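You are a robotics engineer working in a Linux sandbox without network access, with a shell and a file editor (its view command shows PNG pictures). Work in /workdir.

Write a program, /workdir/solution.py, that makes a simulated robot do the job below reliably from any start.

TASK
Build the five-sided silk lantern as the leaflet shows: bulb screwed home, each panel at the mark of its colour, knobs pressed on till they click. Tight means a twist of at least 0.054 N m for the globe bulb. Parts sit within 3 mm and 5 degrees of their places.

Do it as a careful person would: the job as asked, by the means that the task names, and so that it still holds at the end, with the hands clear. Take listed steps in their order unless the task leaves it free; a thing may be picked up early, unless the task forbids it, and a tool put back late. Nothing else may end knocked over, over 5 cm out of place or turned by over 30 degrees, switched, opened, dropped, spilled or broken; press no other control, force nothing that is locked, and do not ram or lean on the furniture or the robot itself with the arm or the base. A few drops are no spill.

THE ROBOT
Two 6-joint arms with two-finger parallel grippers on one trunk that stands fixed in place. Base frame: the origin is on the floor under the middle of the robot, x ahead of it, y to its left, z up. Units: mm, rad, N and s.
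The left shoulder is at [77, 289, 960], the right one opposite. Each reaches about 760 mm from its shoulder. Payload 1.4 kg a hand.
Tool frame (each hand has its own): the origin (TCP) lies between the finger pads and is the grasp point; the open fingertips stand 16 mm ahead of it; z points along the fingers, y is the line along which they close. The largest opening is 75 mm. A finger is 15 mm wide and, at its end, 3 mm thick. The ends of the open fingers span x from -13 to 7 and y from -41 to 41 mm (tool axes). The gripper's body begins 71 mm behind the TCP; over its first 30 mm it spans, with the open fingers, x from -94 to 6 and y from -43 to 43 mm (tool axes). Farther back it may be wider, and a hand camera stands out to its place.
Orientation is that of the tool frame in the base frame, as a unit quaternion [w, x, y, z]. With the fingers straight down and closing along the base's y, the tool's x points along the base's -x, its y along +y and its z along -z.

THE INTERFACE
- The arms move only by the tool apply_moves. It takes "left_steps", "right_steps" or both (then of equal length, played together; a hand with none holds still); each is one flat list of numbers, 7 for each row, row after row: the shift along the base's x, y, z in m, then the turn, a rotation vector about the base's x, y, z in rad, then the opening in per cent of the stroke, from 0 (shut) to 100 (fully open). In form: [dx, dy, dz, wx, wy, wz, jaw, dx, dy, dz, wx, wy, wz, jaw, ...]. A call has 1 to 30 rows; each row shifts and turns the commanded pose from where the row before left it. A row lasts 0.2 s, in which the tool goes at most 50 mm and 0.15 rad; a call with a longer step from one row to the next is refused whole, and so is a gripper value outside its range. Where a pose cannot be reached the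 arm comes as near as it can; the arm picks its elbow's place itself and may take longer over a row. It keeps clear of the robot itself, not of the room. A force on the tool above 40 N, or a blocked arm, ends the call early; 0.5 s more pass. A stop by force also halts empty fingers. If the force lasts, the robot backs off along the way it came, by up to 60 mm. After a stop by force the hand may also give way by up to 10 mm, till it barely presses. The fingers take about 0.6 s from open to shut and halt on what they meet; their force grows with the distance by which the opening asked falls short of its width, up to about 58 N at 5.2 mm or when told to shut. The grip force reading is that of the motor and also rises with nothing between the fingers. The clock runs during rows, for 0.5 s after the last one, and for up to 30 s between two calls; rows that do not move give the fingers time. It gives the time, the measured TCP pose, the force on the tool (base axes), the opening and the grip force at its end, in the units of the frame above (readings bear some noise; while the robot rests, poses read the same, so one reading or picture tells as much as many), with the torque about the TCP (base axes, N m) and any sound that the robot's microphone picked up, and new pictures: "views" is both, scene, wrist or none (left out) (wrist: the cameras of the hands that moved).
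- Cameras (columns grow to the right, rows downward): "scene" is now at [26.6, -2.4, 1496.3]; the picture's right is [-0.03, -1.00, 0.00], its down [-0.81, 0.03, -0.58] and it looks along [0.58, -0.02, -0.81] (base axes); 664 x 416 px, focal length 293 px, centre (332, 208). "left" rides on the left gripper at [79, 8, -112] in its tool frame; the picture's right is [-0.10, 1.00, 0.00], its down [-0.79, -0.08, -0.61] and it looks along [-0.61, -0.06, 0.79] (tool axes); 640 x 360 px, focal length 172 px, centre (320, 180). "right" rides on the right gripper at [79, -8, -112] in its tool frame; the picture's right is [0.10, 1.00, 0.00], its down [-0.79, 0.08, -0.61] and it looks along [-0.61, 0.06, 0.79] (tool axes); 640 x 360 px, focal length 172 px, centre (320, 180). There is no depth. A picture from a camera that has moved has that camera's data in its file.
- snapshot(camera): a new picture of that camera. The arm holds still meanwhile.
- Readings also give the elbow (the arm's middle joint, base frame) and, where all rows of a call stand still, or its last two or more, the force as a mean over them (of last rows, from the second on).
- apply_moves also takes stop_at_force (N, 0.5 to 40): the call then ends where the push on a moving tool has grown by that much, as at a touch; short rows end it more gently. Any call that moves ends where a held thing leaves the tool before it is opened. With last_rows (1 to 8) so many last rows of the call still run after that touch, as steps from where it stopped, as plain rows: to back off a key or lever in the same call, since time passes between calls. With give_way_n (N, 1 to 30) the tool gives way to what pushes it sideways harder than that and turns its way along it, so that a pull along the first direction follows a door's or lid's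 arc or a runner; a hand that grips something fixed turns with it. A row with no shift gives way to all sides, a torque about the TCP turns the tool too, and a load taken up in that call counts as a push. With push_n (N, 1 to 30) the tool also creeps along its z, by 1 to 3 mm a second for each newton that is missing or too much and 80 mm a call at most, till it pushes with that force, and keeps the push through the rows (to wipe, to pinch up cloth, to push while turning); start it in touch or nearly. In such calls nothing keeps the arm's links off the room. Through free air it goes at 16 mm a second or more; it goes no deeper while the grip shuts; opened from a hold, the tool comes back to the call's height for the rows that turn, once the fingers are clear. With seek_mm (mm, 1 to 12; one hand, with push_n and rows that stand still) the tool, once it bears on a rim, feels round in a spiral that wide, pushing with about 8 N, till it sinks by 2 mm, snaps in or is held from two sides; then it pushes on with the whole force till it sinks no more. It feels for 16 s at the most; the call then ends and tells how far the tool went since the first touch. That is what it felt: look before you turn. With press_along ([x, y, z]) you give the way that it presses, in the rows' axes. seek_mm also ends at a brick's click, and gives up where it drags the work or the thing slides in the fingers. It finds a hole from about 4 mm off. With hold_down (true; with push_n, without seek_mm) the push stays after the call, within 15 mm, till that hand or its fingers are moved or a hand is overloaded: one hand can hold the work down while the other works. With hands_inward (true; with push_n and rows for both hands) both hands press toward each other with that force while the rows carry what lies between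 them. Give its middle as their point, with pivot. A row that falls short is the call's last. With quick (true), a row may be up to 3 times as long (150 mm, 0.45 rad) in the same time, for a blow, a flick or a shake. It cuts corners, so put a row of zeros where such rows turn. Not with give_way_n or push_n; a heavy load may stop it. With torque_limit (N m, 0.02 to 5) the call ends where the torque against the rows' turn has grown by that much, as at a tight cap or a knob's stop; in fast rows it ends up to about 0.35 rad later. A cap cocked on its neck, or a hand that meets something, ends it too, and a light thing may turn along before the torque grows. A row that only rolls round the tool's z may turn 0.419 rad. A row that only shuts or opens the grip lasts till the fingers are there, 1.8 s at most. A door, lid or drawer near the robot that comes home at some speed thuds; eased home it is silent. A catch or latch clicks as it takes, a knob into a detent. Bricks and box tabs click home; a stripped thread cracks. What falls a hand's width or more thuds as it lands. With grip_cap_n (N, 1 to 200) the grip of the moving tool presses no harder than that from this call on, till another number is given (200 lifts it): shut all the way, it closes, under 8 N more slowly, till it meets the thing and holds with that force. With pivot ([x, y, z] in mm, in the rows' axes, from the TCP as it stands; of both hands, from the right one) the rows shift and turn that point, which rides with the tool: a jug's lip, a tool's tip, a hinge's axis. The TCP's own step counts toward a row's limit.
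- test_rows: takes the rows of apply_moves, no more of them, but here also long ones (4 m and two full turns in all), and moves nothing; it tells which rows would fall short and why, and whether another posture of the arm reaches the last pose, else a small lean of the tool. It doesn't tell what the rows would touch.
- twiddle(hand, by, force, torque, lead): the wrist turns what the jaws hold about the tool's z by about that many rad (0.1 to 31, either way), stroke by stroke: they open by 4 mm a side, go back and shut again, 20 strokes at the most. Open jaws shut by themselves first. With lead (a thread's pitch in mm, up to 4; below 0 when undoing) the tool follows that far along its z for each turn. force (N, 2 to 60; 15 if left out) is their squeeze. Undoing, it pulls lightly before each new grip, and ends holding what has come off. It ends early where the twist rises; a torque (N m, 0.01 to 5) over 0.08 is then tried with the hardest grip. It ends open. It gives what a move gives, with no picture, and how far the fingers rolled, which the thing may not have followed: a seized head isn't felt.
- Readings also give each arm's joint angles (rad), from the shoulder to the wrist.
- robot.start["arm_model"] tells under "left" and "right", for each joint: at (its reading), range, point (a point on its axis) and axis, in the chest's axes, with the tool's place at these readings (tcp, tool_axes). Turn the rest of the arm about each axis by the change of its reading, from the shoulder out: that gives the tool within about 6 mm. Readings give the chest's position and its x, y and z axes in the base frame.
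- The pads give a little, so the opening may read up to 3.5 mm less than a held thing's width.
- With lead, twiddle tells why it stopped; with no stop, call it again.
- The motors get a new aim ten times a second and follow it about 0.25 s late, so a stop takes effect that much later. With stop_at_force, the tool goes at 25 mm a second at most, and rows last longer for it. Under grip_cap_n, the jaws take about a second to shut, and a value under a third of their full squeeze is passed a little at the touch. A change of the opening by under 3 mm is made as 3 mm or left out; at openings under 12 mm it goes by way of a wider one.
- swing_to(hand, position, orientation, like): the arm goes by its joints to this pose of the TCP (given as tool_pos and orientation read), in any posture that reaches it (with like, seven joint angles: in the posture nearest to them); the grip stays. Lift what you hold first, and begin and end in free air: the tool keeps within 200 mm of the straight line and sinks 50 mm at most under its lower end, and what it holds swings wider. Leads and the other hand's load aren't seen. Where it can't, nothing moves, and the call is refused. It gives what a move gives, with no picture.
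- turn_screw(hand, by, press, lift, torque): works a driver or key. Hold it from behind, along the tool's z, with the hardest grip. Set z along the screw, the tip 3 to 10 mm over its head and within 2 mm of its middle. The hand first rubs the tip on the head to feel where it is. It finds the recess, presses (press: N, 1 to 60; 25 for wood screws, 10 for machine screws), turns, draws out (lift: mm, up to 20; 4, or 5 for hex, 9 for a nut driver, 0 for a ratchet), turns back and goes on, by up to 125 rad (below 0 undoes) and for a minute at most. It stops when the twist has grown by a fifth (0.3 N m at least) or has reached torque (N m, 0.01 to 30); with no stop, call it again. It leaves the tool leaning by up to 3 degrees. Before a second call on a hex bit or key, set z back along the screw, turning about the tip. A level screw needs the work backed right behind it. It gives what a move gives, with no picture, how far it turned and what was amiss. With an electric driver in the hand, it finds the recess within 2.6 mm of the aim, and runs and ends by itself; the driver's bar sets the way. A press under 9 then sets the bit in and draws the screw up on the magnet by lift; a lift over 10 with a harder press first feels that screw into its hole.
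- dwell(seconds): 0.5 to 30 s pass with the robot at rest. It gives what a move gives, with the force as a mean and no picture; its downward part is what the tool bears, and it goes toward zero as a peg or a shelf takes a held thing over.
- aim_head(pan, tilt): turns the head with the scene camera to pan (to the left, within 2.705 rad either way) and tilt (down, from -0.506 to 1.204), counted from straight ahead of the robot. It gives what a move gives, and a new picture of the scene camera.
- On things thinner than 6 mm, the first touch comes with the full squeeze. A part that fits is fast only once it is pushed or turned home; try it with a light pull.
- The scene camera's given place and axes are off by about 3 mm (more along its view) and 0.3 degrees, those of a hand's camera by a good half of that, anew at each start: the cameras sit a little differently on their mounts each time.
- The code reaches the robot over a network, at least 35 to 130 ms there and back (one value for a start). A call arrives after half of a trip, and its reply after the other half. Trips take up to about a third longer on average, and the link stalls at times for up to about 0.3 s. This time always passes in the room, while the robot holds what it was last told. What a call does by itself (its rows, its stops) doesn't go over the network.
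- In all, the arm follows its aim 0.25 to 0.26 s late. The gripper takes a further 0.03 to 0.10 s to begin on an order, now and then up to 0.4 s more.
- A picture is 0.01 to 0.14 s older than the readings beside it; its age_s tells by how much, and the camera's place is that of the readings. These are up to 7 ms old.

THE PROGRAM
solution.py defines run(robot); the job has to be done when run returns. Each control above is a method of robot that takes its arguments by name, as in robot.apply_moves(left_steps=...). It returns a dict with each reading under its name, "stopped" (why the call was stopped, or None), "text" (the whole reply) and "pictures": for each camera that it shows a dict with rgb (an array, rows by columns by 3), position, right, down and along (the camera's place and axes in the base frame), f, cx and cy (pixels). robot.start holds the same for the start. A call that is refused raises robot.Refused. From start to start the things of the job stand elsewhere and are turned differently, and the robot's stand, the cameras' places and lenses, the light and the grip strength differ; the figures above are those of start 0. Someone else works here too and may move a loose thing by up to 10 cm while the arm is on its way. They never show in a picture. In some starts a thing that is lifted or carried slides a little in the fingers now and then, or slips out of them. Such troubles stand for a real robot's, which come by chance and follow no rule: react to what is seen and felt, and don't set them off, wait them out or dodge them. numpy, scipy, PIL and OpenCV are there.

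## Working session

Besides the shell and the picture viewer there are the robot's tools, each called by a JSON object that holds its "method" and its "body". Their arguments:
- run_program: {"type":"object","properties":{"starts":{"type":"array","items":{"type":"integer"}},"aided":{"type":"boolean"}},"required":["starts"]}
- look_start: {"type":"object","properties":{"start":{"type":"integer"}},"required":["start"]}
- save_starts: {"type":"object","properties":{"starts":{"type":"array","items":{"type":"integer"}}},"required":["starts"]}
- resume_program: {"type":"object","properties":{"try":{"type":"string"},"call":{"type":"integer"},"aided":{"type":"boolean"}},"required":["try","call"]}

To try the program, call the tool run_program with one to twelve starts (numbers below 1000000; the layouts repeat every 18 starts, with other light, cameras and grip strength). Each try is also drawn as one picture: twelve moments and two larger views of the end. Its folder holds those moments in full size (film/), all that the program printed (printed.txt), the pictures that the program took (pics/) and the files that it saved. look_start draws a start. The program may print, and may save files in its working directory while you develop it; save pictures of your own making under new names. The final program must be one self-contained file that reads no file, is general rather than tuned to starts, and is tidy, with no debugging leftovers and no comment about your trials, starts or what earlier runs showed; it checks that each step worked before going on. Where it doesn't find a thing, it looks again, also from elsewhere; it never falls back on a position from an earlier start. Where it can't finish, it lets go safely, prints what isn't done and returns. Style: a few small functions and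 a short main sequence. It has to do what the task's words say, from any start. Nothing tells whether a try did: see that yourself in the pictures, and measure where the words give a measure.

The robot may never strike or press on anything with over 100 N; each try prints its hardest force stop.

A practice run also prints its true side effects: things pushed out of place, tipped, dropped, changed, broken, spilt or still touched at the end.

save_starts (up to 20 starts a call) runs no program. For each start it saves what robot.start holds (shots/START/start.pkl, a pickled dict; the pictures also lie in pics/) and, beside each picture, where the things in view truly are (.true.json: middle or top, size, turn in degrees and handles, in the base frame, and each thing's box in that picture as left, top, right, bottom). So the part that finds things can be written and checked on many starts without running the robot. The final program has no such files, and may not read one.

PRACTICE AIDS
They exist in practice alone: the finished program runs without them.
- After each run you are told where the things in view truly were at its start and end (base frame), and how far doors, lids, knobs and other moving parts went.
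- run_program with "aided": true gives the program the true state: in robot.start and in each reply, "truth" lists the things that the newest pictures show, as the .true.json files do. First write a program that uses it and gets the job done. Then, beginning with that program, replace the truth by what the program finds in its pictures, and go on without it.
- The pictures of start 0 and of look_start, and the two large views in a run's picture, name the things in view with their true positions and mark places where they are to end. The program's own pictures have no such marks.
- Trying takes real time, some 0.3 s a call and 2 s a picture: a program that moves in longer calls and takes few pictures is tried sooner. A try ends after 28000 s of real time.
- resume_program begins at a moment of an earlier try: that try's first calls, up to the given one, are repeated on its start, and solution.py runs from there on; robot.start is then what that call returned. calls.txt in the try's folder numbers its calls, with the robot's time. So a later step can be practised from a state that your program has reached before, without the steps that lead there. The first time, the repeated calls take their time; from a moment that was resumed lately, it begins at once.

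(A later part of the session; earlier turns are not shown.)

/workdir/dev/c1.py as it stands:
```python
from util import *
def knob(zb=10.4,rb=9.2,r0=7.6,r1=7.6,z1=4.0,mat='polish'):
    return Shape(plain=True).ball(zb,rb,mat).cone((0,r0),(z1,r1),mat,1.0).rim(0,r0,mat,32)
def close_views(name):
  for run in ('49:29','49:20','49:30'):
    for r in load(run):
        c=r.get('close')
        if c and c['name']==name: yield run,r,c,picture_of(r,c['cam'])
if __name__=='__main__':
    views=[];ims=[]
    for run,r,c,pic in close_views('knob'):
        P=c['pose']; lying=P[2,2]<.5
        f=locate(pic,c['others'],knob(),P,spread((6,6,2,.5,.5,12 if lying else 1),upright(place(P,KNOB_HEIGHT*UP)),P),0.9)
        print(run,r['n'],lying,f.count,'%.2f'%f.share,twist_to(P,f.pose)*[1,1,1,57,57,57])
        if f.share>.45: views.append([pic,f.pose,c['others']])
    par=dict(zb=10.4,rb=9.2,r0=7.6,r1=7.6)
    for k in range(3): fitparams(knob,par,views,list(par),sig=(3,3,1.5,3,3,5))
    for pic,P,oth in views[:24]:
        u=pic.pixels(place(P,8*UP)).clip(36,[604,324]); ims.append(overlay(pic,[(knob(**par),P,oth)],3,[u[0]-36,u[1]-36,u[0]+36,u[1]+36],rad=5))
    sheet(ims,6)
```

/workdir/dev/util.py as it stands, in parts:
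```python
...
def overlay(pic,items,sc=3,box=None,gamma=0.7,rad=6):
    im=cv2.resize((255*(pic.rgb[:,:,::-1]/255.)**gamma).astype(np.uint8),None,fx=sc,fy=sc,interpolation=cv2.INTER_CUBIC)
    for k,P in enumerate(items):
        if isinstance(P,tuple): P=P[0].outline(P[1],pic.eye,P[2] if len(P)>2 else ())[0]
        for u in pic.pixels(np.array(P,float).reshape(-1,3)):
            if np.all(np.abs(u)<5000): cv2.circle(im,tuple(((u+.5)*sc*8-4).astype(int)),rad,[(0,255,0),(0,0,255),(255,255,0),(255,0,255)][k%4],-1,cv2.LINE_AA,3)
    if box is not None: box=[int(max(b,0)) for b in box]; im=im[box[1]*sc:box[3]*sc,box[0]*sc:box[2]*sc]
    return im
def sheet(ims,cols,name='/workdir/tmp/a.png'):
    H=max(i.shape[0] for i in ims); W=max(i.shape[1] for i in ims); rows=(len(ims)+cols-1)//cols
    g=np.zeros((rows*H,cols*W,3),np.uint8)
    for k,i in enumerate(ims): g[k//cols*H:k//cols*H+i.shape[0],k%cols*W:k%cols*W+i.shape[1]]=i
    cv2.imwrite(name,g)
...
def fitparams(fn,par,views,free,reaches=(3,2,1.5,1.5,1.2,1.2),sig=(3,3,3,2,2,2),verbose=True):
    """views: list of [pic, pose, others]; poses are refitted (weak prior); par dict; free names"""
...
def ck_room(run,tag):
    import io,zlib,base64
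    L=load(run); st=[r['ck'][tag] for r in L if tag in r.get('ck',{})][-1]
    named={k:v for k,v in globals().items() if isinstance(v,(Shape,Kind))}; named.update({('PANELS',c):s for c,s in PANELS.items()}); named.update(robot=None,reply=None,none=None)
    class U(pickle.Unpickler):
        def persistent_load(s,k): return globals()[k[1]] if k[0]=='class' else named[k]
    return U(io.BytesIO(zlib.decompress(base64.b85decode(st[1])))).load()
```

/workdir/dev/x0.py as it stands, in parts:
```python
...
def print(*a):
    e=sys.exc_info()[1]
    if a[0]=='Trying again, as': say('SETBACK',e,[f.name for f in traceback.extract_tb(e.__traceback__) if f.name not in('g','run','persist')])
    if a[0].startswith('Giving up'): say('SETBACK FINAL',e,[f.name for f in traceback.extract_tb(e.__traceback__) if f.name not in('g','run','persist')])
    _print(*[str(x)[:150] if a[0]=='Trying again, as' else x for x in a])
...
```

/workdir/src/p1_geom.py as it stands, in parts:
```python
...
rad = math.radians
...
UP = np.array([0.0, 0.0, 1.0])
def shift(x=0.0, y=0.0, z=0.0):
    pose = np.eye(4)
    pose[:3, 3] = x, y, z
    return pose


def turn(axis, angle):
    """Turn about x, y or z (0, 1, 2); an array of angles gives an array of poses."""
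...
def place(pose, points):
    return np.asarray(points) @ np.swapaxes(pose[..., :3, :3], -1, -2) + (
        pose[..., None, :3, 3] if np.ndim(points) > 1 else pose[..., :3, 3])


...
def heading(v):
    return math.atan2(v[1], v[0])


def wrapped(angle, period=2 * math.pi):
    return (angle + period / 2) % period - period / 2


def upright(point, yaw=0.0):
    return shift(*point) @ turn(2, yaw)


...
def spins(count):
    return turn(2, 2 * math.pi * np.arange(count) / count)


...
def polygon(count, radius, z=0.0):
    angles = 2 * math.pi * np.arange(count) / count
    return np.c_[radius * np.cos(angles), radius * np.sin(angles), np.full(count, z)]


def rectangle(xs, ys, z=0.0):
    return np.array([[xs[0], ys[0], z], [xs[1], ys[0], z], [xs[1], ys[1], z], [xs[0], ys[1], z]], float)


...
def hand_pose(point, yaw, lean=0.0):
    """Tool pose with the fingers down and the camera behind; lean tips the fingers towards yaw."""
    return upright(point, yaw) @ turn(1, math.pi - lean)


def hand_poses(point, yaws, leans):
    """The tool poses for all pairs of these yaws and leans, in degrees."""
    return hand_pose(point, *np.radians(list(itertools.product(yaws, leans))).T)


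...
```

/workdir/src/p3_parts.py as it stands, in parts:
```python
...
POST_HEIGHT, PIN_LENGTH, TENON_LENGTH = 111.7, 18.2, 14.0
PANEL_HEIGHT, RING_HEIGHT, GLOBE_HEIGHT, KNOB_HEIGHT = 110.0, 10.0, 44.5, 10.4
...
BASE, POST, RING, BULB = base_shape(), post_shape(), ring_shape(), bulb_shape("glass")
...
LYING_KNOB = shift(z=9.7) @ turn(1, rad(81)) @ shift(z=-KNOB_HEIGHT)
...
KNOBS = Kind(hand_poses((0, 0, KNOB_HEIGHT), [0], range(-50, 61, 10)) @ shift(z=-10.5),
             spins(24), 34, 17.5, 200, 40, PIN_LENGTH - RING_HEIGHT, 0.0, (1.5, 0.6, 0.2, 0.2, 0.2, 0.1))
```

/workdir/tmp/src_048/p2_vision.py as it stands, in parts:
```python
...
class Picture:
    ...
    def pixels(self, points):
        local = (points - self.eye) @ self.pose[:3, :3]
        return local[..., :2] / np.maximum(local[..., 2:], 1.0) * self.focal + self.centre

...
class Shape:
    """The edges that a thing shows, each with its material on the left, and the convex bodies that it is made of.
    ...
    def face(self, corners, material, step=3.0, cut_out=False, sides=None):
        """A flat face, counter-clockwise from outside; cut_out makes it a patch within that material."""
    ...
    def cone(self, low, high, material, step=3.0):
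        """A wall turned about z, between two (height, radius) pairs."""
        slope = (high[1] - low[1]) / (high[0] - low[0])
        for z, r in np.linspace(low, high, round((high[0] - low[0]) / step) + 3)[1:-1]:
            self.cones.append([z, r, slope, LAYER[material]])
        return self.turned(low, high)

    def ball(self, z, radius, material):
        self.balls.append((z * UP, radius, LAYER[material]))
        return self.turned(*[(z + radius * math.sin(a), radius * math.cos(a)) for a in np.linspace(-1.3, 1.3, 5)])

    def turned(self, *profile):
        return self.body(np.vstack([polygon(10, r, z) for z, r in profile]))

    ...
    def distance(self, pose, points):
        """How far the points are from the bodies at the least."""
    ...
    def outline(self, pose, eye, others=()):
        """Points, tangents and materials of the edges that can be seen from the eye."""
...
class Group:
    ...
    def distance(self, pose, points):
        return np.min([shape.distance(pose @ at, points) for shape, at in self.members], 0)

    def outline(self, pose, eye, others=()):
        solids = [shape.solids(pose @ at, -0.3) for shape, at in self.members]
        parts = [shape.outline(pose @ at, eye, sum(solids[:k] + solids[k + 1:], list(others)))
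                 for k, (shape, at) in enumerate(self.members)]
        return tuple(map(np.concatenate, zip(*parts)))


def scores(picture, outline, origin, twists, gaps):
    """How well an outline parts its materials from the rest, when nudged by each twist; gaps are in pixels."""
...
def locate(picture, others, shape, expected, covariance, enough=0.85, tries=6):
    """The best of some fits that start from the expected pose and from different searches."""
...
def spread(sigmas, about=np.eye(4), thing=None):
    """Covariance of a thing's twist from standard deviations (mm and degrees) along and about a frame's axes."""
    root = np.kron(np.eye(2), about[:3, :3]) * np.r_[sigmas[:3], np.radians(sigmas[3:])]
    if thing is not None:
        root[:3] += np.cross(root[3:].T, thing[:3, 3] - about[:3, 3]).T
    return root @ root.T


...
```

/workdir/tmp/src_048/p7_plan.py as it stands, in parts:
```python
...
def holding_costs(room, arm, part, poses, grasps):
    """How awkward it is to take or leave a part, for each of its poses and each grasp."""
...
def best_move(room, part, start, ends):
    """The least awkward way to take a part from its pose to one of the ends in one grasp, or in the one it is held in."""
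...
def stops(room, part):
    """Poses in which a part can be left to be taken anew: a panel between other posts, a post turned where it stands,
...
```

```bash
cd /workdir/dev; cat > c2.py <<'E'
from c1 import *
K=knob(10.2,9.6,7.8,8.3); H=10.2
LY=turn(1,rad(81))@shift(z=-H)
def bf(picture,shape,poses,others,play,en,tr):
    out=[]
    for pose in poses:
        fit = locate(picture, others, shape, pose, spread(play), en, tr)
        out.append((fit.share * scores(picture, shape.outline(fit.pose, picture.eye, others), fit.pose[:3, 3], np.zeros((1, 6)), (1.5, 2.5))[0],fit.pose))
    return out
for n,en,tr in ((12,.7,2),):
  rests=[shift(z=-H)]+[s@LY for s in spins(n)]
  for run,r,c,pic in close_views('knob'):
    if run=='49:30' and r['n']>20: continue
    P=c['pose']; lying=P[2,2]<.5; mid=place(P,H*UP); t=time.time()
    o=bf(pic,K,[shift(*mid)@R for R in rests],c['others'],(6,6,3,.05,.05,10),en,tr); mer=np.array([x[0] for x in o])
    k=1+mer[1:].argmax(); e=math.degrees(math.acos(np.clip(o[k][1][:3,2]@P[:3,2],-1,1)))
    print(run,r['n'],'L' if lying else 'U','%s up %.2f ly %.2f e%3d'%('OK ' if (mer[k]>mer[0])==lying and (not lying or e<25) else 'BAD',mer[0],mer[k],e if lying else 0),'%.1fs'%(time.time()-t))
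E
OMP_NUM_THREADS=1 python c2.py
```

```text
49:29 13 U OK  up 0.50 ly 0.40 e  0 0.9s
49:29 16 U OK  up 0.43 ly 0.41 e  0 0.8s
49:29 48 L OK  up 0.18 ly 0.59 e  2 0.8s
49:29 50 L OK  up 0.25 ly 0.85 e  1 0.7s
49:29 52 L OK  up 0.16 ly 0.52 e  2 0.9s
49:29 55 U OK  up 0.62 ly 0.43 e  0 0.6s
49:29 58 U OK  up 0.65 ly 0.50 e  0 0.7s
49:29 89 L OK  up 0.30 ly 0.59 e  2 0.6s
49:29 92 L OK  up 0.25 ly 0.59 e  0 0.8s
49:29 94 L OK  up 0.28 ly 0.62 e  0 0.7s
49:29 96 U OK  up 0.72 ly 0.48 e  0 0.8s
49:29 98 U OK  up 0.69 ly 0.53 e  0 0.7s
49:29 127 L OK  up 0.34 ly 0.41 e 13 0.7s
49:29 129 L OK  up 0.32 ly 0.52 e  6 0.6s
49:29 131 L OK  up 0.31 ly 0.50 e  3 0.6s
49:29 134 U OK  up 0.66 ly 0.37 e  0 0.8s
49:29 136 U OK  up 0.67 ly 0.40 e  0 0.8s
49:29 171 L OK  up 0.24 ly 0.71 e  3 0.7s
49:29 173 L OK  up 0.19 ly 0.72 e  2 0.7s
49:20 13 U OK  up 0.48 ly 0.44 e  0 0.7s
49:20 15 U OK  up 0.41 ly 0.38 e  0 0.8s
49:20 50 L OK  up 0.17 ly 0.40 e  7 0.8s
49:20 52 L OK  up 0.15 ly 0.44 e  1 0.7s
49:20 56 U OK  up 0.65 ly 0.39 e  0 0.8s
49:20 58 U OK  up 0.72 ly 0.48 e  0 0.7s
49:20 93 L OK  up 0.14 ly 0.41 e 13 0.8s
49:20 95 L OK  up 0.25 ly 0.54 e 12 0.8s
49:20 97 L OK  up 0.25 ly 0.59 e 12 0.8s
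49:20 100 U OK  up 0.59 ly 0.39 e  0 0.7s
49:20 102 U OK  up 0.53 ly 0.43 e  0 0.8s
49:20 128 L OK  up 0.16 ly 0.60 e  3 0.8s
49:20 130 L OK  up 0.30 ly 0.65 e  2 0.8s
49:20 133 L OK  up 0.21 ly 0.54 e  4 0.8s
49:20 136 U OK  up 0.62 ly 0.37 e  0 0.9s
49:20 138 U OK  up 0.59 ly 0.35 e  0 0.9s
49:20 172 L OK  up 0.29 ly 0.56 e 10 0.9s
49:20 174 L OK  up 0.22 ly 0.55 e  7 0.9s
49:20 177 L OK  up 0.30 ly 0.47 e  8 0.8s
49:30 13 U OK  up 0.53 ly 0.42 e  0 0.9s
49:30 15 U OK  up 0.54 ly 0.54 e  0 0.8s
```

```bash
cd /workdir/dev; grep CHECKPOINT ../runs/048_start17/say.txt | tail -8; cat > c3.py <<'E'
from util import *
rnd=np.random.default_rng(0)
C=KNOB_HEIGHT*UP
A=hand_poses(C,[0],range(-130,131,10))@shift(z=-10.5)
B=np.r_[A,np.array([hand_pose(C,0,rad(l))@turn(2,rad(r))@shift(z=-10.5) for l in (70,90,110) for r in (-90,90)])]
Cc=np.array([hand_pose(C,0,rad(l))@turn(2,rad(r))@shift(z=-10.5) for l in range(30,131,20) for r in range(0,360,30)])
for run in ('48:17','48:20'):
  room=ck_room(run,'s17'); k=[k for k in room.knobs if not k.seated][0]; room.things=[t for t in room.things if t.kind is not KNOBS or t is k or t.seated]
  print(room.base.pose[:3,3])
  for d in (0,10,25,50):
    res=[]
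    for a in range(0,360,30):
        u=np.array([math.cos(rad(a)),math.sin(rad(a)),0]); r=80
        while BASE.distance(room.base.pose,(room.base.pose[:3,3]+r*u+8*UP)[None])[0]<11+d: r+=1
        p=room.base.pose[:3,3]+r*u; row=''
        for P,G in [(upright(p),KNOBS.grasps)]+[(upright(p,y)@LYING_KNOB,G) for y in [rnd.uniform(0,6.3)] for G in (A,B,Cc)]:
            k.pose=P; c=min(holding_costs(room,arm,k,P@KNOBS.turns,G).min() for arm in room.arms); row+='.' if c==np.inf else str(min(9,int(c)))
        res.append(row)
    print(d,*res)
E
OMP_NUM_THREADS=1 python c3.py
```

```text
560 CHECKPOINT s15
586 CHECKPOINT s16
627 CHECKPOINT s17
661 CHECKPOINT s18
700 CHECKPOINT s19
756 CHECKPOINT s20
822 CHECKPOINT s21
823 CHECKPOINT s22
[438.16  -4.22 739.89]
0 .... .... .... 0.00 .553 .551 .333 2... 2.20 .... .... ....
10 ...1 1000 0000 0000 0000 0100 3110 1000 0000 .... 144. ....
25 .221 0000 0000 0000 0000 0000 0000 0000 0000 .... .... ....
50 ...0 0000 0000 0000 0000 0000 0000 0000 0000 .... .... 2...
[ 349.93 -154.03  739.86]
0 .... ...0 1..3 3111 .... .... .... .... ...1 .000 .... .440
10 .331 ...0 0000 0000 2000 366. 3... 2... 0220 .000 1000 3000
25 0200 0000 0000 0000 0000 0.00 .... 0.00 0000 0000 0000 0000
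50 0100 0000 0000 0000 0000 0220 .... 0..0 0000 0000 0000 0000
```

```bash
cd /workdir/dev; cat a93.py; OMP_NUM_THREADS=1 python a93.py | cut -c1-220 | tail -40
```

```text
from util import *
for f in sorted(glob.glob('/workdir/runs/0[34]*_start*/log.pkl')):
    if int(f.split('/')[3][:3])<37: continue
    L=pickle.load(open(f,'rb')); last={}; tcp=[]; T=open(f.replace('log.pkl','say.txt')).read().split('\n')
    for r in L:
        if 'left_tool_pos' in r: tcp.append((r['n'],r['left_tool_pos'],r['right_tool_pos'],r.get('time'),r['left_opening'],r['right_opening']))
        seen={}
        for t in r.get('truth') or []: seen.setdefault(t['name'],[]).append(np.array(t['centre']))
        for name,cs in seen.items():
            if name in last and len(cs)==len(last[name][1]):
                for a,b in zip(last[name][1],cs):
                    if np.linalg.norm(a-b)>10 and abs(a[2]-b[2])<2:
                        d=min([np.linalg.norm(np.array(p)-c) for n,l,rr,*_ in tcp if n>=last[name][0]-1 for p in(l,rr) for c in(a,b)]+[999])
                        if d>62 and not('post' in name or 'panel' in name) or d>110:
                            tk=[x for x in T if ' TAKE ' in x and int(x.split()[0])<r['n']]
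                            print(f.split('/')[3],last[name][0],r['n'],'t%.0f'%tcp[-1][3],name,a,b-a,'d%.0f'%d,len(tk),tk[-1][:22] if tk else '')
            last[name]=(r['n'],cs)
038_start2 573 574 t963 five-sided crown ring [462.  75. 745.] [ 1. 52.  0.] d81 12 571 TAKE ring right co
045_start16 1780 1781 t2470 brass ball knob [390. 190. 750.] [23. 59.  0.] d68 17 1780 TAKE knob left co
045_start16 1782 1783 t2473 brass ball knob [413. 252. 750.] [ 9. 23.  0.] d72 17 1780 TAKE knob left co
045_start17 553 554 t906 five-sided crown ring [439. -16. 937.] [8. 6. 1.] d68 13 538 TAKE ring left cos
045_start4 463 464 t792 grooved post [403.  65. 832.] [ 2. 12.  0.] d152 9 432 TAKE blue panel ri
048_start4 116 117 t244 lantern base [420.  -6. 770.] [52.  7.  0.] d86 2 102 TAKE bulb left cos
048_start4 117 118 t244 lantern base [472.   1. 770.] [21.  3.  0.] d107 2 102 TAKE bulb left cos
049_start20 138 139 t310 five-sided crown ring [462.  76. 745.] [ 26. -77.   0.] d166 4 138 TAKE knob left cos
049_start29 16 17 t75 five-sided crown ring [502.  89. 745.] [ 19. -19.   0.] d205 1 16 TAKE knob left cost
049_start30 32 33 t86 blue silk panel [ 296. -148.  801.] [-15. -43.   0.] d245 1 15 TAKE knob left cost
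049_start30 32 33 t86 red silk panel [ 315. -222.  801.] [ -9. -35.   0.] d298 1 15 TAKE knob left cost
049_start30 32 33 t86 yellow silk panel [ 289. -118.  801.] [-19. -38.   0.] d219 1 15 TAKE knob left cost
049_start30 32 33 t86 green silk panel [ 306. -187.  801.] [-11. -37.   0.] d281 1 15 TAKE knob left cost
049_start30 32 33 t86 purple silk panel [ 323. -253.  801.] [ -3. -38.   0.] d278 1 15 TAKE knob left cost
049_start30 39 40 t101 grooved post [421. -75. 816.] [13. -8. -1.] d120 1 15 TAKE knob left cost
049_start30 83 84 t178 lantern base [282. -23. 770.] [ 13. -22.   0.] d126 2 57 TAKE knob right cos
049_start30 83 84 t178 blue silk panel [ 278. -198.  801.] [ -6. -23.   0.] d290 2 57 TAKE knob right cos
049_start30 83 84 t178 red silk panel [ 305. -263.  801.] [ -2. -23.   0.] d358 2 57 TAKE knob right cos
049_start30 83 84 t178 yellow silk panel [ 267. -163.  801.] [ -7. -24.   0.] d254 2 57 TAKE knob right cos
049_start30 83 84 t178 green silk panel [ 293. -230.  801.] [ -4. -23.   0.] d323 2 57 TAKE knob right cos
049_start30 83 84 t178 purple silk panel [ 319. -298.  801.] [ -2. -21.   0.] d395 2 57 TAKE knob right cos
```

```bash
cd /workdir/dev; cat > c4.py <<'E'
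from c1 import *
ims=[]
for run,r,c,pic in close_views('post'):
    P=c['pose']; tr=min([t for t in r['truth'] if 'post' in t['name']],key=lambda t:np.linalg.norm(np.array(t['centre'][:2])-P[:2,3]))
    out=[]
    for y0 in (0,8,-8):
        E=P@turn(2,rad(y0)); f=locate(pic,c['others'],POST,E,spread((4,4,3,2,2,8),upright(P[:3,3]+100*UP),P),0.8)
        out.append('%d/%.2f %.1f'%(f.count,f.share,math.degrees(wrapped(heading(f.pose[:3,0])-heading(P[:3,0])))))
    print(run,r['n'],'believed %.1f'%math.degrees(heading(P[:3,0])),'truth',tr['yaw'],tr['tilt'],*out,sep=' | ')
    u=pic.pixels(place(f.pose,POST_HEIGHT*UP)).clip(50,[590,310]); ims.append(overlay(pic,[(POST,f.pose,c['others'])],3,[u[0]-50,u[1]-50,u[0]+50,u[1]+50],rad=4))
sheet(ims[:16],4)
E
OMP_NUM_THREADS=1 python c4.py
```

```text
49:29 | 177 | believed 175.6 | truth | 176.0 | 0 | 28/0.85 -0.0 | 74/0.87 8.0 | 26/0.79 -8.0
49:29 | 179 | believed 175.6 | truth | 176.0 | 0 | 68/0.83 -0.0 | 61/0.73 7.9 | 65/0.79 -8.0
49:29 | 195 | believed -172.6 | truth | -173.0 | 0 | 55/0.62 0.1 | 65/0.76 7.9 | 63/0.74 -8.1
49:29 | 197 | believed -172.6 | truth | -173.0 | 0 | 70/0.80 0.4 | 51/0.59 8.2 | 56/0.65 -7.8
49:29 | 199 | believed 175.7 | truth | 176.0 | 0 | 73/0.86 0.0 | 75/0.88 8.0 | 72/0.85 -8.0
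49:29 | 201 | believed 175.7 | truth | 176.0 | 0 | 25/0.76 -0.2 | 26/0.79 7.8 | 25/0.76 -8.2
49:29 | 216 | believed 150.6 | truth | 151.0 | 0 | 70/0.81 -1.7 | 69/0.79 6.3 | 70/0.82 -9.7
49:29 | 218 | believed 150.6 | truth | 151.0 | 0 | 71/0.84 0.2 | 73/0.81 8.4 | 74/0.87 -7.7
49:20 | 180 | believed -179.8 | truth | 180.0 | 0 | 28/0.85 -0.5 | 29/0.88 7.9 | 30/0.91 -8.4
49:20 | 182 | believed -179.8 | truth | 180.0 | 0 | 30/0.91 0.5 | 29/0.88 8.6 | 31/0.94 -7.5
49:20 | 193 | believed -168.0 | truth | -168.0 | 0 | 28/0.85 0.7 | 27/0.82 8.6 | 28/0.85 -7.4
49:20 | 195 | believed -168.0 | truth | -168.0 | 0 | 30/0.91 -0.5 | 30/0.91 7.7 | 31/0.94 -8.5
49:20 | 197 | believed 179.5 | truth | 180.0 | 0 | 74/0.87 -0.0 | 67/0.81 7.9 | 70/0.82 -8.0
49:20 | 199 | believed 179.5 | truth | 180.0 | 0 | 27/0.82 -0.0 | 61/0.72 8.1 | 80/0.94 -7.9
49:20 | 216 | believed 154.3 | truth | 155.0 | 0 | 31/0.94 -1.0 | 27/0.82 6.9 | 30/0.91 -9.0
49:20 | 218 | believed 154.3 | truth | 155.0 | 0 | 71/0.82 -0.3 | 74/0.83 7.7 | 74/0.83 -8.3
49:30 | 94 | believed -171.8 | truth | -168.0 | 8 | 24/0.31 0.8 | 9/0.11 8.0 | 25/0.37 -6.8
49:30 | 96 | believed -171.8 | truth | -168.0 | 8 | 46/0.62 2.0 | 21/0.26 7.0 | 42/0.57 -5.9
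49:30 | 116 | believed -159.9 | truth | -159.0 | 0 | 72/0.83 0.1 | 76/0.87 8.1 | 71/0.82 -7.9
49:30 | 118 | believed -159.9 | truth | -159.0 | 0 | 76/0.89 -0.0 | 78/0.92 7.8 | 81/0.93 -8.1
49:30 | 120 | believed -169.2 | truth | -169.0 | 0 | 76/0.87 -0.2 | 82/0.93 7.8 | 80/0.92 -8.2
49:30 | 122 | believed -169.2 | truth | -169.0 | 0 | 78/0.85 -0.6 | 77/0.85 -0.2 | 79/0.86 -0.7
49:30 | 137 | believed 165.7 | truth | 167.0 | 0 | 28/0.85 0.2 | 27/0.82 8.5 | 26/0.79 -7.3
49:30 | 139 | believed 165.7 | truth | 167.0 | 0 | 26/0.79 0.4 | 76/0.89 7.8 | 29/0.88 -7.5
```

View /workdir/tmp/a.png

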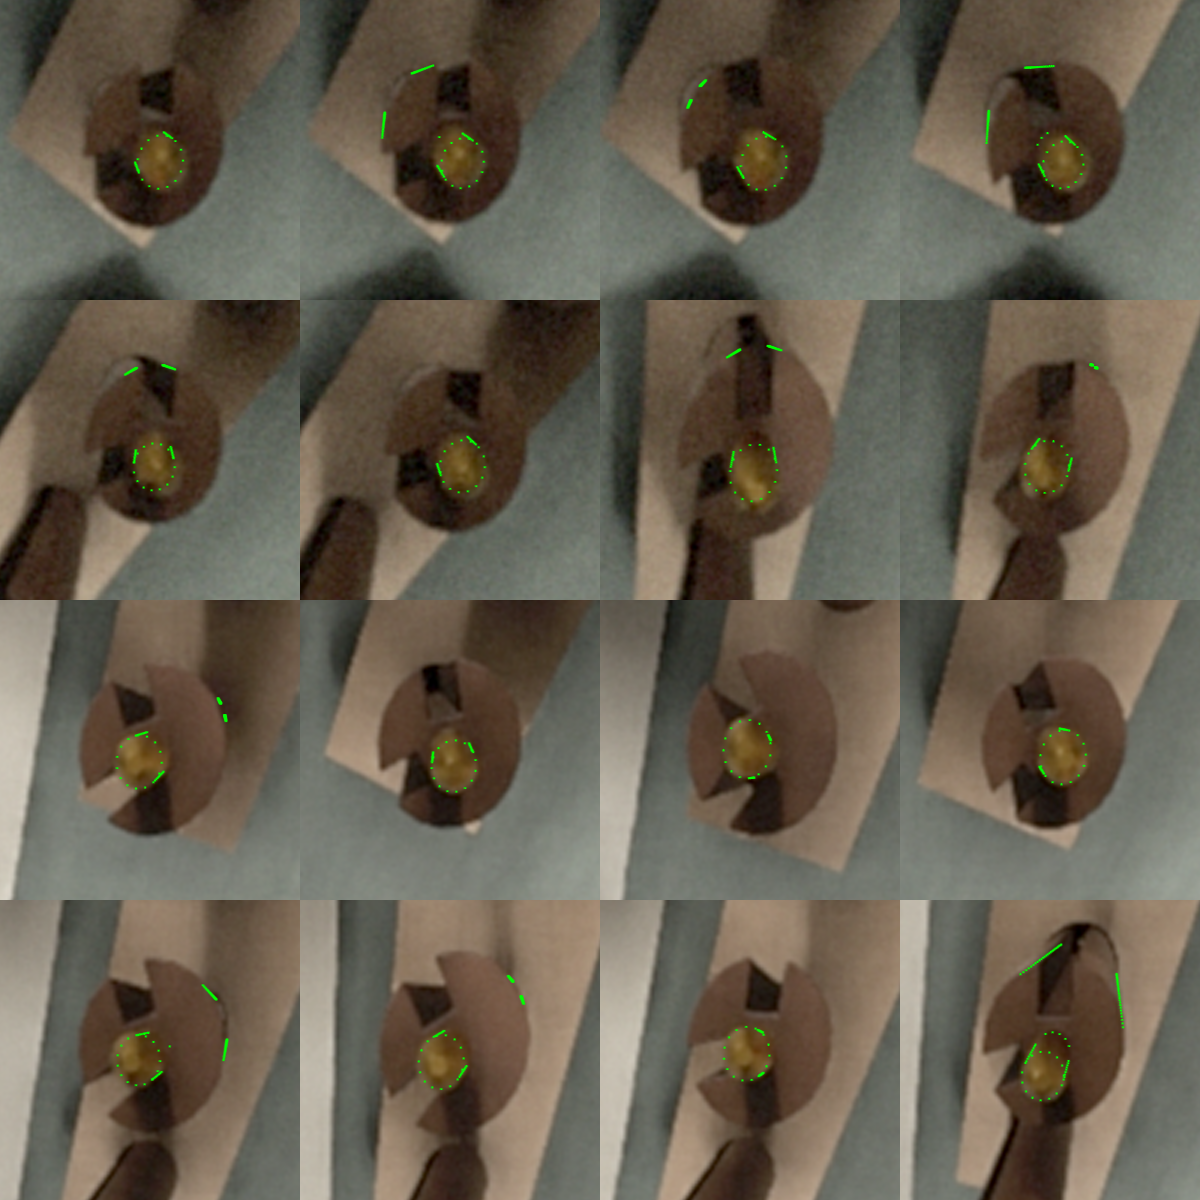

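```bash
cd /workdir/dev; cat > c5.py <<'E'
from c1 import *
def top(w=2.5,d=5.0,R=11.3,mat='walnut'):
    s=Shape()
    x=math.sqrt(R*R-w*w)
    for g in (-126,126):
        s.face(place(turn(2,rad(g)),rectangle((d,x),(-w,w),POST_HEIGHT)),mat,1,cut_out=True,sides=(0,2,3))
    P=polygon(40,R,POST_HEIGHT)
    s.face(P,mat,9,sides=[k for k in range(40) if min(abs(k*9+4.5-126),abs(k*9+4.5-234))>15])
    tip=POST_HEIGHT+PIN_LENGTH-2.9
    return s.cone((POST_HEIGHT, 2.9), (tip, 2.9), "brass", 2).ball(tip, 2.9, "brass")
def bf(picture,shape,poses,others,cov,en,tr):
    out=[]
    for pose in poses:
        fit = locate(picture, others, shape, pose, cov, en, tr)
        out.append((fit.share * scores(picture, shape.outline(fit.pose, picture.eye, others), fit.pose[:3, 3], np.zeros((1, 6)), (1.5, 2.5))[0],fit.share,fit.pose))
    return out
if __name__=='__main__':
  views=[]
  for run,r,c,pic in close_views('post'):
    P=c['pose']; f=locate(pic,c['others'],top(),P,spread((4,4,3,2,2,3),upright(P[:3,3]+100*UP),P),0.8)
    if f.share>.45: views.append([pic,f.pose,c['others']])
  par=dict(w=2.5,d=5.,R=11.3); fitparams(top,par,views,['w','d','R'],sig=(1,1,1,1,1,2))
  for mat in ('walnut',):
   for run,r,c,pic in close_views('post'):
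    P=c['pose']; t=time.time()
    o=bf(pic,top(**par,mat=mat),[P@s@turn(2,.1) for s in spins(24)],c['others'],spread((4,4,3,2,2,6),upright(P[:3,3]+100*UP),P),.7,2)
    out=[]
    for j in (0,1):
        b=max(o,key=lambda x:x[j]); yaw=lambda b: math.degrees(wrapped(heading(b[2][:3,0])-heading(P[:3,0])))
        out.append('%.2f %5.1f (2nd %.2f)'%(b[j],yaw(b),max(x[j] for x in o if abs(yaw(x)-yaw(b))>8)))
    print(mat,run,r['n'],*out,'%.1fs'%(time.time()-t),sep=' | ')
E
OMP_NUM_THREADS=1 python c5.py
```

```text
{'w': (2.53, 0.01), 'd': (4.58, 0.03), 'R': (11.24, 0.02)} 1732 2227 0.24
walnut | 49:29 | 177 | 0.32   0.1 (2nd 0.31) | 0.75   0.1 (2nd 0.74) | 2.7s
walnut | 49:29 | 179 | 0.36   0.9 (2nd 0.31) | 0.78   0.9 (2nd 0.72) | 2.3s
walnut | 49:29 | 195 | 0.37   0.4 (2nd 0.32) | 0.79   0.4 (2nd 0.70) | 2.7s
walnut | 49:29 | 197 | 0.41  -0.3 (2nd 0.35) | 0.80  -0.6 (2nd 0.77) | 2.3s
walnut | 49:29 | 199 | 0.32   0.4 (2nd 0.27) | 0.75  -0.4 (2nd 0.68) | 2.9s
walnut | 49:29 | 201 | 0.36  -0.9 (2nd 0.32) | 0.80  -0.9 (2nd 0.73) | 2.7s
walnut | 49:29 | 216 | 0.25  53.5 (2nd 0.24) | 0.71   0.2 (2nd 0.62) | 3.1s
walnut | 49:29 | 218 | 0.21   1.4 (2nd 0.20) | 0.68 -107.0 (2nd 0.66) | 3.1s
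walnut | 49:20 | 180 | 0.41   1.6 (2nd 0.34) | 0.83   1.6 (2nd 0.71) | 2.3s
walnut | 49:20 | 182 | 0.38  -0.5 (2nd 0.32) | 0.80  -0.5 (2nd 0.74) | 2.7s
walnut | 49:20 | 193 | 0.33   0.4 (2nd 0.26) | 0.73   0.4 (2nd 0.61) | 2.8s
walnut | 49:20 | 195 | 0.40  -0.5 (2nd 0.29) | 0.84  -0.5 (2nd 0.69) | 2.7s
walnut | 49:20 | 197 | 0.33   1.3 (2nd 0.32) | 0.78   1.3 (2nd 0.68) | 2.7s
walnut | 49:20 | 199 | 0.39   0.5 (2nd 0.31) | 0.80   0.5 (2nd 0.70) | 2.7s
walnut | 49:20 | 216 | 0.40   0.5 (2nd 0.30) | 0.81   0.5 (2nd 0.66) | 2.6s
walnut | 49:20 | 218 | 0.33   0.6 (2nd 0.24) | 0.84   0.6 (2nd 0.70) | 2.7s
walnut | 49:30 | 94 | 0.03 -176.9 (2nd 0.03) | 0.36 -34.2 (2nd 0.31) | 3.1s
walnut | 49:30 | 96 | 0.04 165.7 (2nd 0.04) | 0.32 165.7 (2nd 0.30) | 3.1s
walnut | 49:30 | 116 | 0.48   0.8 (2nd 0.36) | 0.86   0.8 (2nd 0.72) | 2.3s
walnut | 49:30 | 118 | 0.43   1.6 (2nd 0.35) | 0.83   1.6 (2nd 0.75) | 2.0s
walnut | 49:30 | 120 | 0.34  18.4 (2nd 0.33) | 0.75 -28.0 (2nd 0.74) | 2.6s
walnut | 49:30 | 122 | 0.51   0.0 (2nd 0.46) | 0.90   0.0 (2nd 0.82) | 1.6s
walnut | 49:30 | 137 | 0.35   1.4 (2nd 0.30) | 0.87   1.4 (2nd 0.76) | 2.3s
walnut | 49:30 | 139 | 0.34   1.1 (2nd 0.30) | 0.81   1.1 (2nd 0.73) | 2.6s
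```

```bash
cd /workdir/dev; cat > c5.py <<'E'
from c1 import *
def top(n,step,mat):
    s=Shape().turned((POST_HEIGHT,2.9),(POST_HEIGHT+PIN_LENGTH,2.9))
    for g in (-126,126):
        s.face(place(turn(2,rad(g)),rectangle((4.6,11),(-2.5,2.5),POST_HEIGHT)),mat,step,cut_out=True,sides=(0,2,3))
    return s.face(polygon(n,11.3,POST_HEIGHT),mat,9)
def bf(picture,shape,poses,others,cov,en,tr):
    out=[]
    for pose in poses:
        fit = locate(picture, others, shape, pose, cov, en, tr)
        out.append((fit.share * scores(picture, shape.outline(fit.pose, picture.eye, others), fit.pose[:3, 3], np.zeros((1, 6)), (1.5, 2.5))[0],fit.share,fit.pose))
    return out
for n,step,mat in ((24,.7,'walnut'),(36,1,'walnut')):
   res=[]
   for run,r,c,pic in close_views('post'):
    P=c['pose']; t=time.time()
    o=bf(pic,top(n,step,mat),[P@turn(2,rad(a+5)) for a in range(-36,37,12)],c['others'],spread((6,6,3,.05,.05,8)),.7,2)
    b=max(o,key=lambda x:x[0]); yaw=lambda b: math.degrees(wrapped(heading(b[2][:3,0])-heading(P[:3,0])))
    res.append('%.2f/%.2f:%.1f'%(b[0],max(x[0] for x in o if abs(yaw(x)-yaw(b))>8),yaw(b)))
   print(n,step,*res)
E
OMP_NUM_THREADS=1 python c5.py
```

```text
24 0.7 0.20/0.10:-1.1 0.30/0.07:0.6 0.22/0.10:0.9 0.26/0.16:-0.1 0.18/0.07:-0.2 0.29/0.13:-0.0 0.06/0.03:-23.1 0.10/0.06:0.8 0.30/0.04:1.2 0.27/0.05:-0.5 0.22/0.09:1.0 0.23/0.09:-0.3 0.28/0.04:0.6 0.28/0.02:0.3 0.34/0.06:0.7 0.20/0.10:0.1 0.15/0.08:3.3 0.19/0.09:3.1 0.31/0.11:1.2 0.34/0.11:1.3 0.08/0.07:7.8 0.36/0.07:0.3 0.09/0.09:1.0 0.09/0.08:37.4
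36 1 0.23/0.16:-0.4 0.28/0.13:0.7 0.28/0.17:0.1 0.30/0.24:-0.2 0.23/0.13:0.5 0.27/0.17:-0.5 0.13/0.11:0.9 0.15/0.12:1.0 0.30/0.05:1.2 0.31/0.18:-0.4 0.25/0.16:1.0 0.26/0.18:-0.1 0.29/0.15:0.6 0.29/0.11:0.4 0.34/0.13:1.0 0.23/0.18:0.3 0.06/0.04:21.5 0.17/0.08:3.1 0.36/0.21:0.8 0.34/0.20:1.4 0.19/0.18:0.7 0.38/0.16:0.2 0.15/0.15:-28.8 0.16/0.14:1.1
```

```bash
cd /workdir/dev; cat > c3.py <<'E'
from util import *
for run in ('48:17','48:20'):
  room=ck_room(run,'s17'); k=[k for k in room.knobs if not k.seated][0]
  st=stops(room,k); print(room.base.pose[:3,3],[s[:2,3] for s in st])
  for p in [s[:3,3] for s in st]+[(420,250,740),(500,200,740),(250,-330,740)]:
    row=[]
    for y in range(0,360,15):
        k.pose=upright(p,rad(y))@LYING_KNOB; m=best_move(room,k,k.pose,st); row.append('  .' if m.cost==np.inf else '%s%2.0f'%(m.arm.name[0],m.cost))
    print(np.array(p[:2]),*row)
E
OMP_NUM_THREADS=1 python c3.py
```

```text
[438.16  -4.22 739.89] [array([370., 120.]), array([ 370., -140.]), array([490., 140.]), array([570., -60.])]
[370. 120.]   .   .   . l 4 l 2 l 1 l 1 l 1 l 1 l 2 l 2 l 2 r 4 l 2 l 2 r 2 r 2 r 2   .   .   .   .   .   .
[ 370. -140.]   .   .   .   .   .   .   . l 4 l 2 r 2 r 2 r 8 l 5 r 2 r 2 r 2 r 2 r 2 r 5 r 4 r 5   .   .   .
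[490. 140.]   .   .   . l 3 l 3 l 2 l 2 l 1 l 1 l 1 l 1 l 2 l 2 l 2 l 2   .   .   .   .   .   .   .   .   .
[570. -60.]   .   .   .   .   .   .   .   .   .   .   .   .   .   .   .   . r 7   .   .   .   .   .   .   .
[420 250]   .   .   .   .   .   .   .   .   .   . l 6 l 2 l 2   .   .   .   .   .   .   .   .   .   .   .
[500 200]   .   .   . l 5 l 3 l 2 l 1 l 2 l 1 l 1 l 1 l 2 l 2 l 1 l 1 l 2   .   .   .   .   .   .   .   .
[ 250 -330] r 3 r 3 r 3 r 3 r 3 r 3 r 2 r 2 r 6   .   .   .   .   .   .   .   .   . r 3 r 3   .   . r 3 r 3
[ 349.93 -154.03  739.86] [array([350.,  40.]), array([270., -20.]), array([430., -20.]), array([270., 100.])]
[350.  40.]   . l 3 l 3 l 3 l 1 l 1 l 1 l 1 l 1 l 1 r 1 r 4   . l 4   . r 1 r 3   .   .   .   . r 1   .   .
[270. -20.] l 6 l 5 l 3 l 1 l 1 l 1 l 1 l 1 l 2   .   .   .   .   .   .   .   .   .   .   .   .   .   .   .
[430. -20.]   .   . l 5 l 3 l 1 l 1 l 1 l 1 l 1 l 1 l 1 l 1 l 1 l 2   .   .   .   .   .   .   .   .   .   .
[270. 100.] l 3 l 3   . l 2 l 1 l 1 l 1 l 1 l 2   .   .   .   .   .   .   . r 2 r 1 r 1   . r 1 r 1 r 1 l 3
[420 250]   .   .   .   .   .   .   .   .   .   .   .   .   .   .   .   .   .   .   .   .   .   .   .   .
[500 200]   .   .   .   .   .   .   .   .   . l 4 l 1 l 1 l 1 l 1 l 1 l 1 l 1 l 1 r 2 r 2   .   .   .   .
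[ 250 -330]   . r 3 r 6   .   .   .   . l 2   .   .   .   .   .   .   .   .   . r 2 r 2 r 3 r 3 r 5   .   .
```

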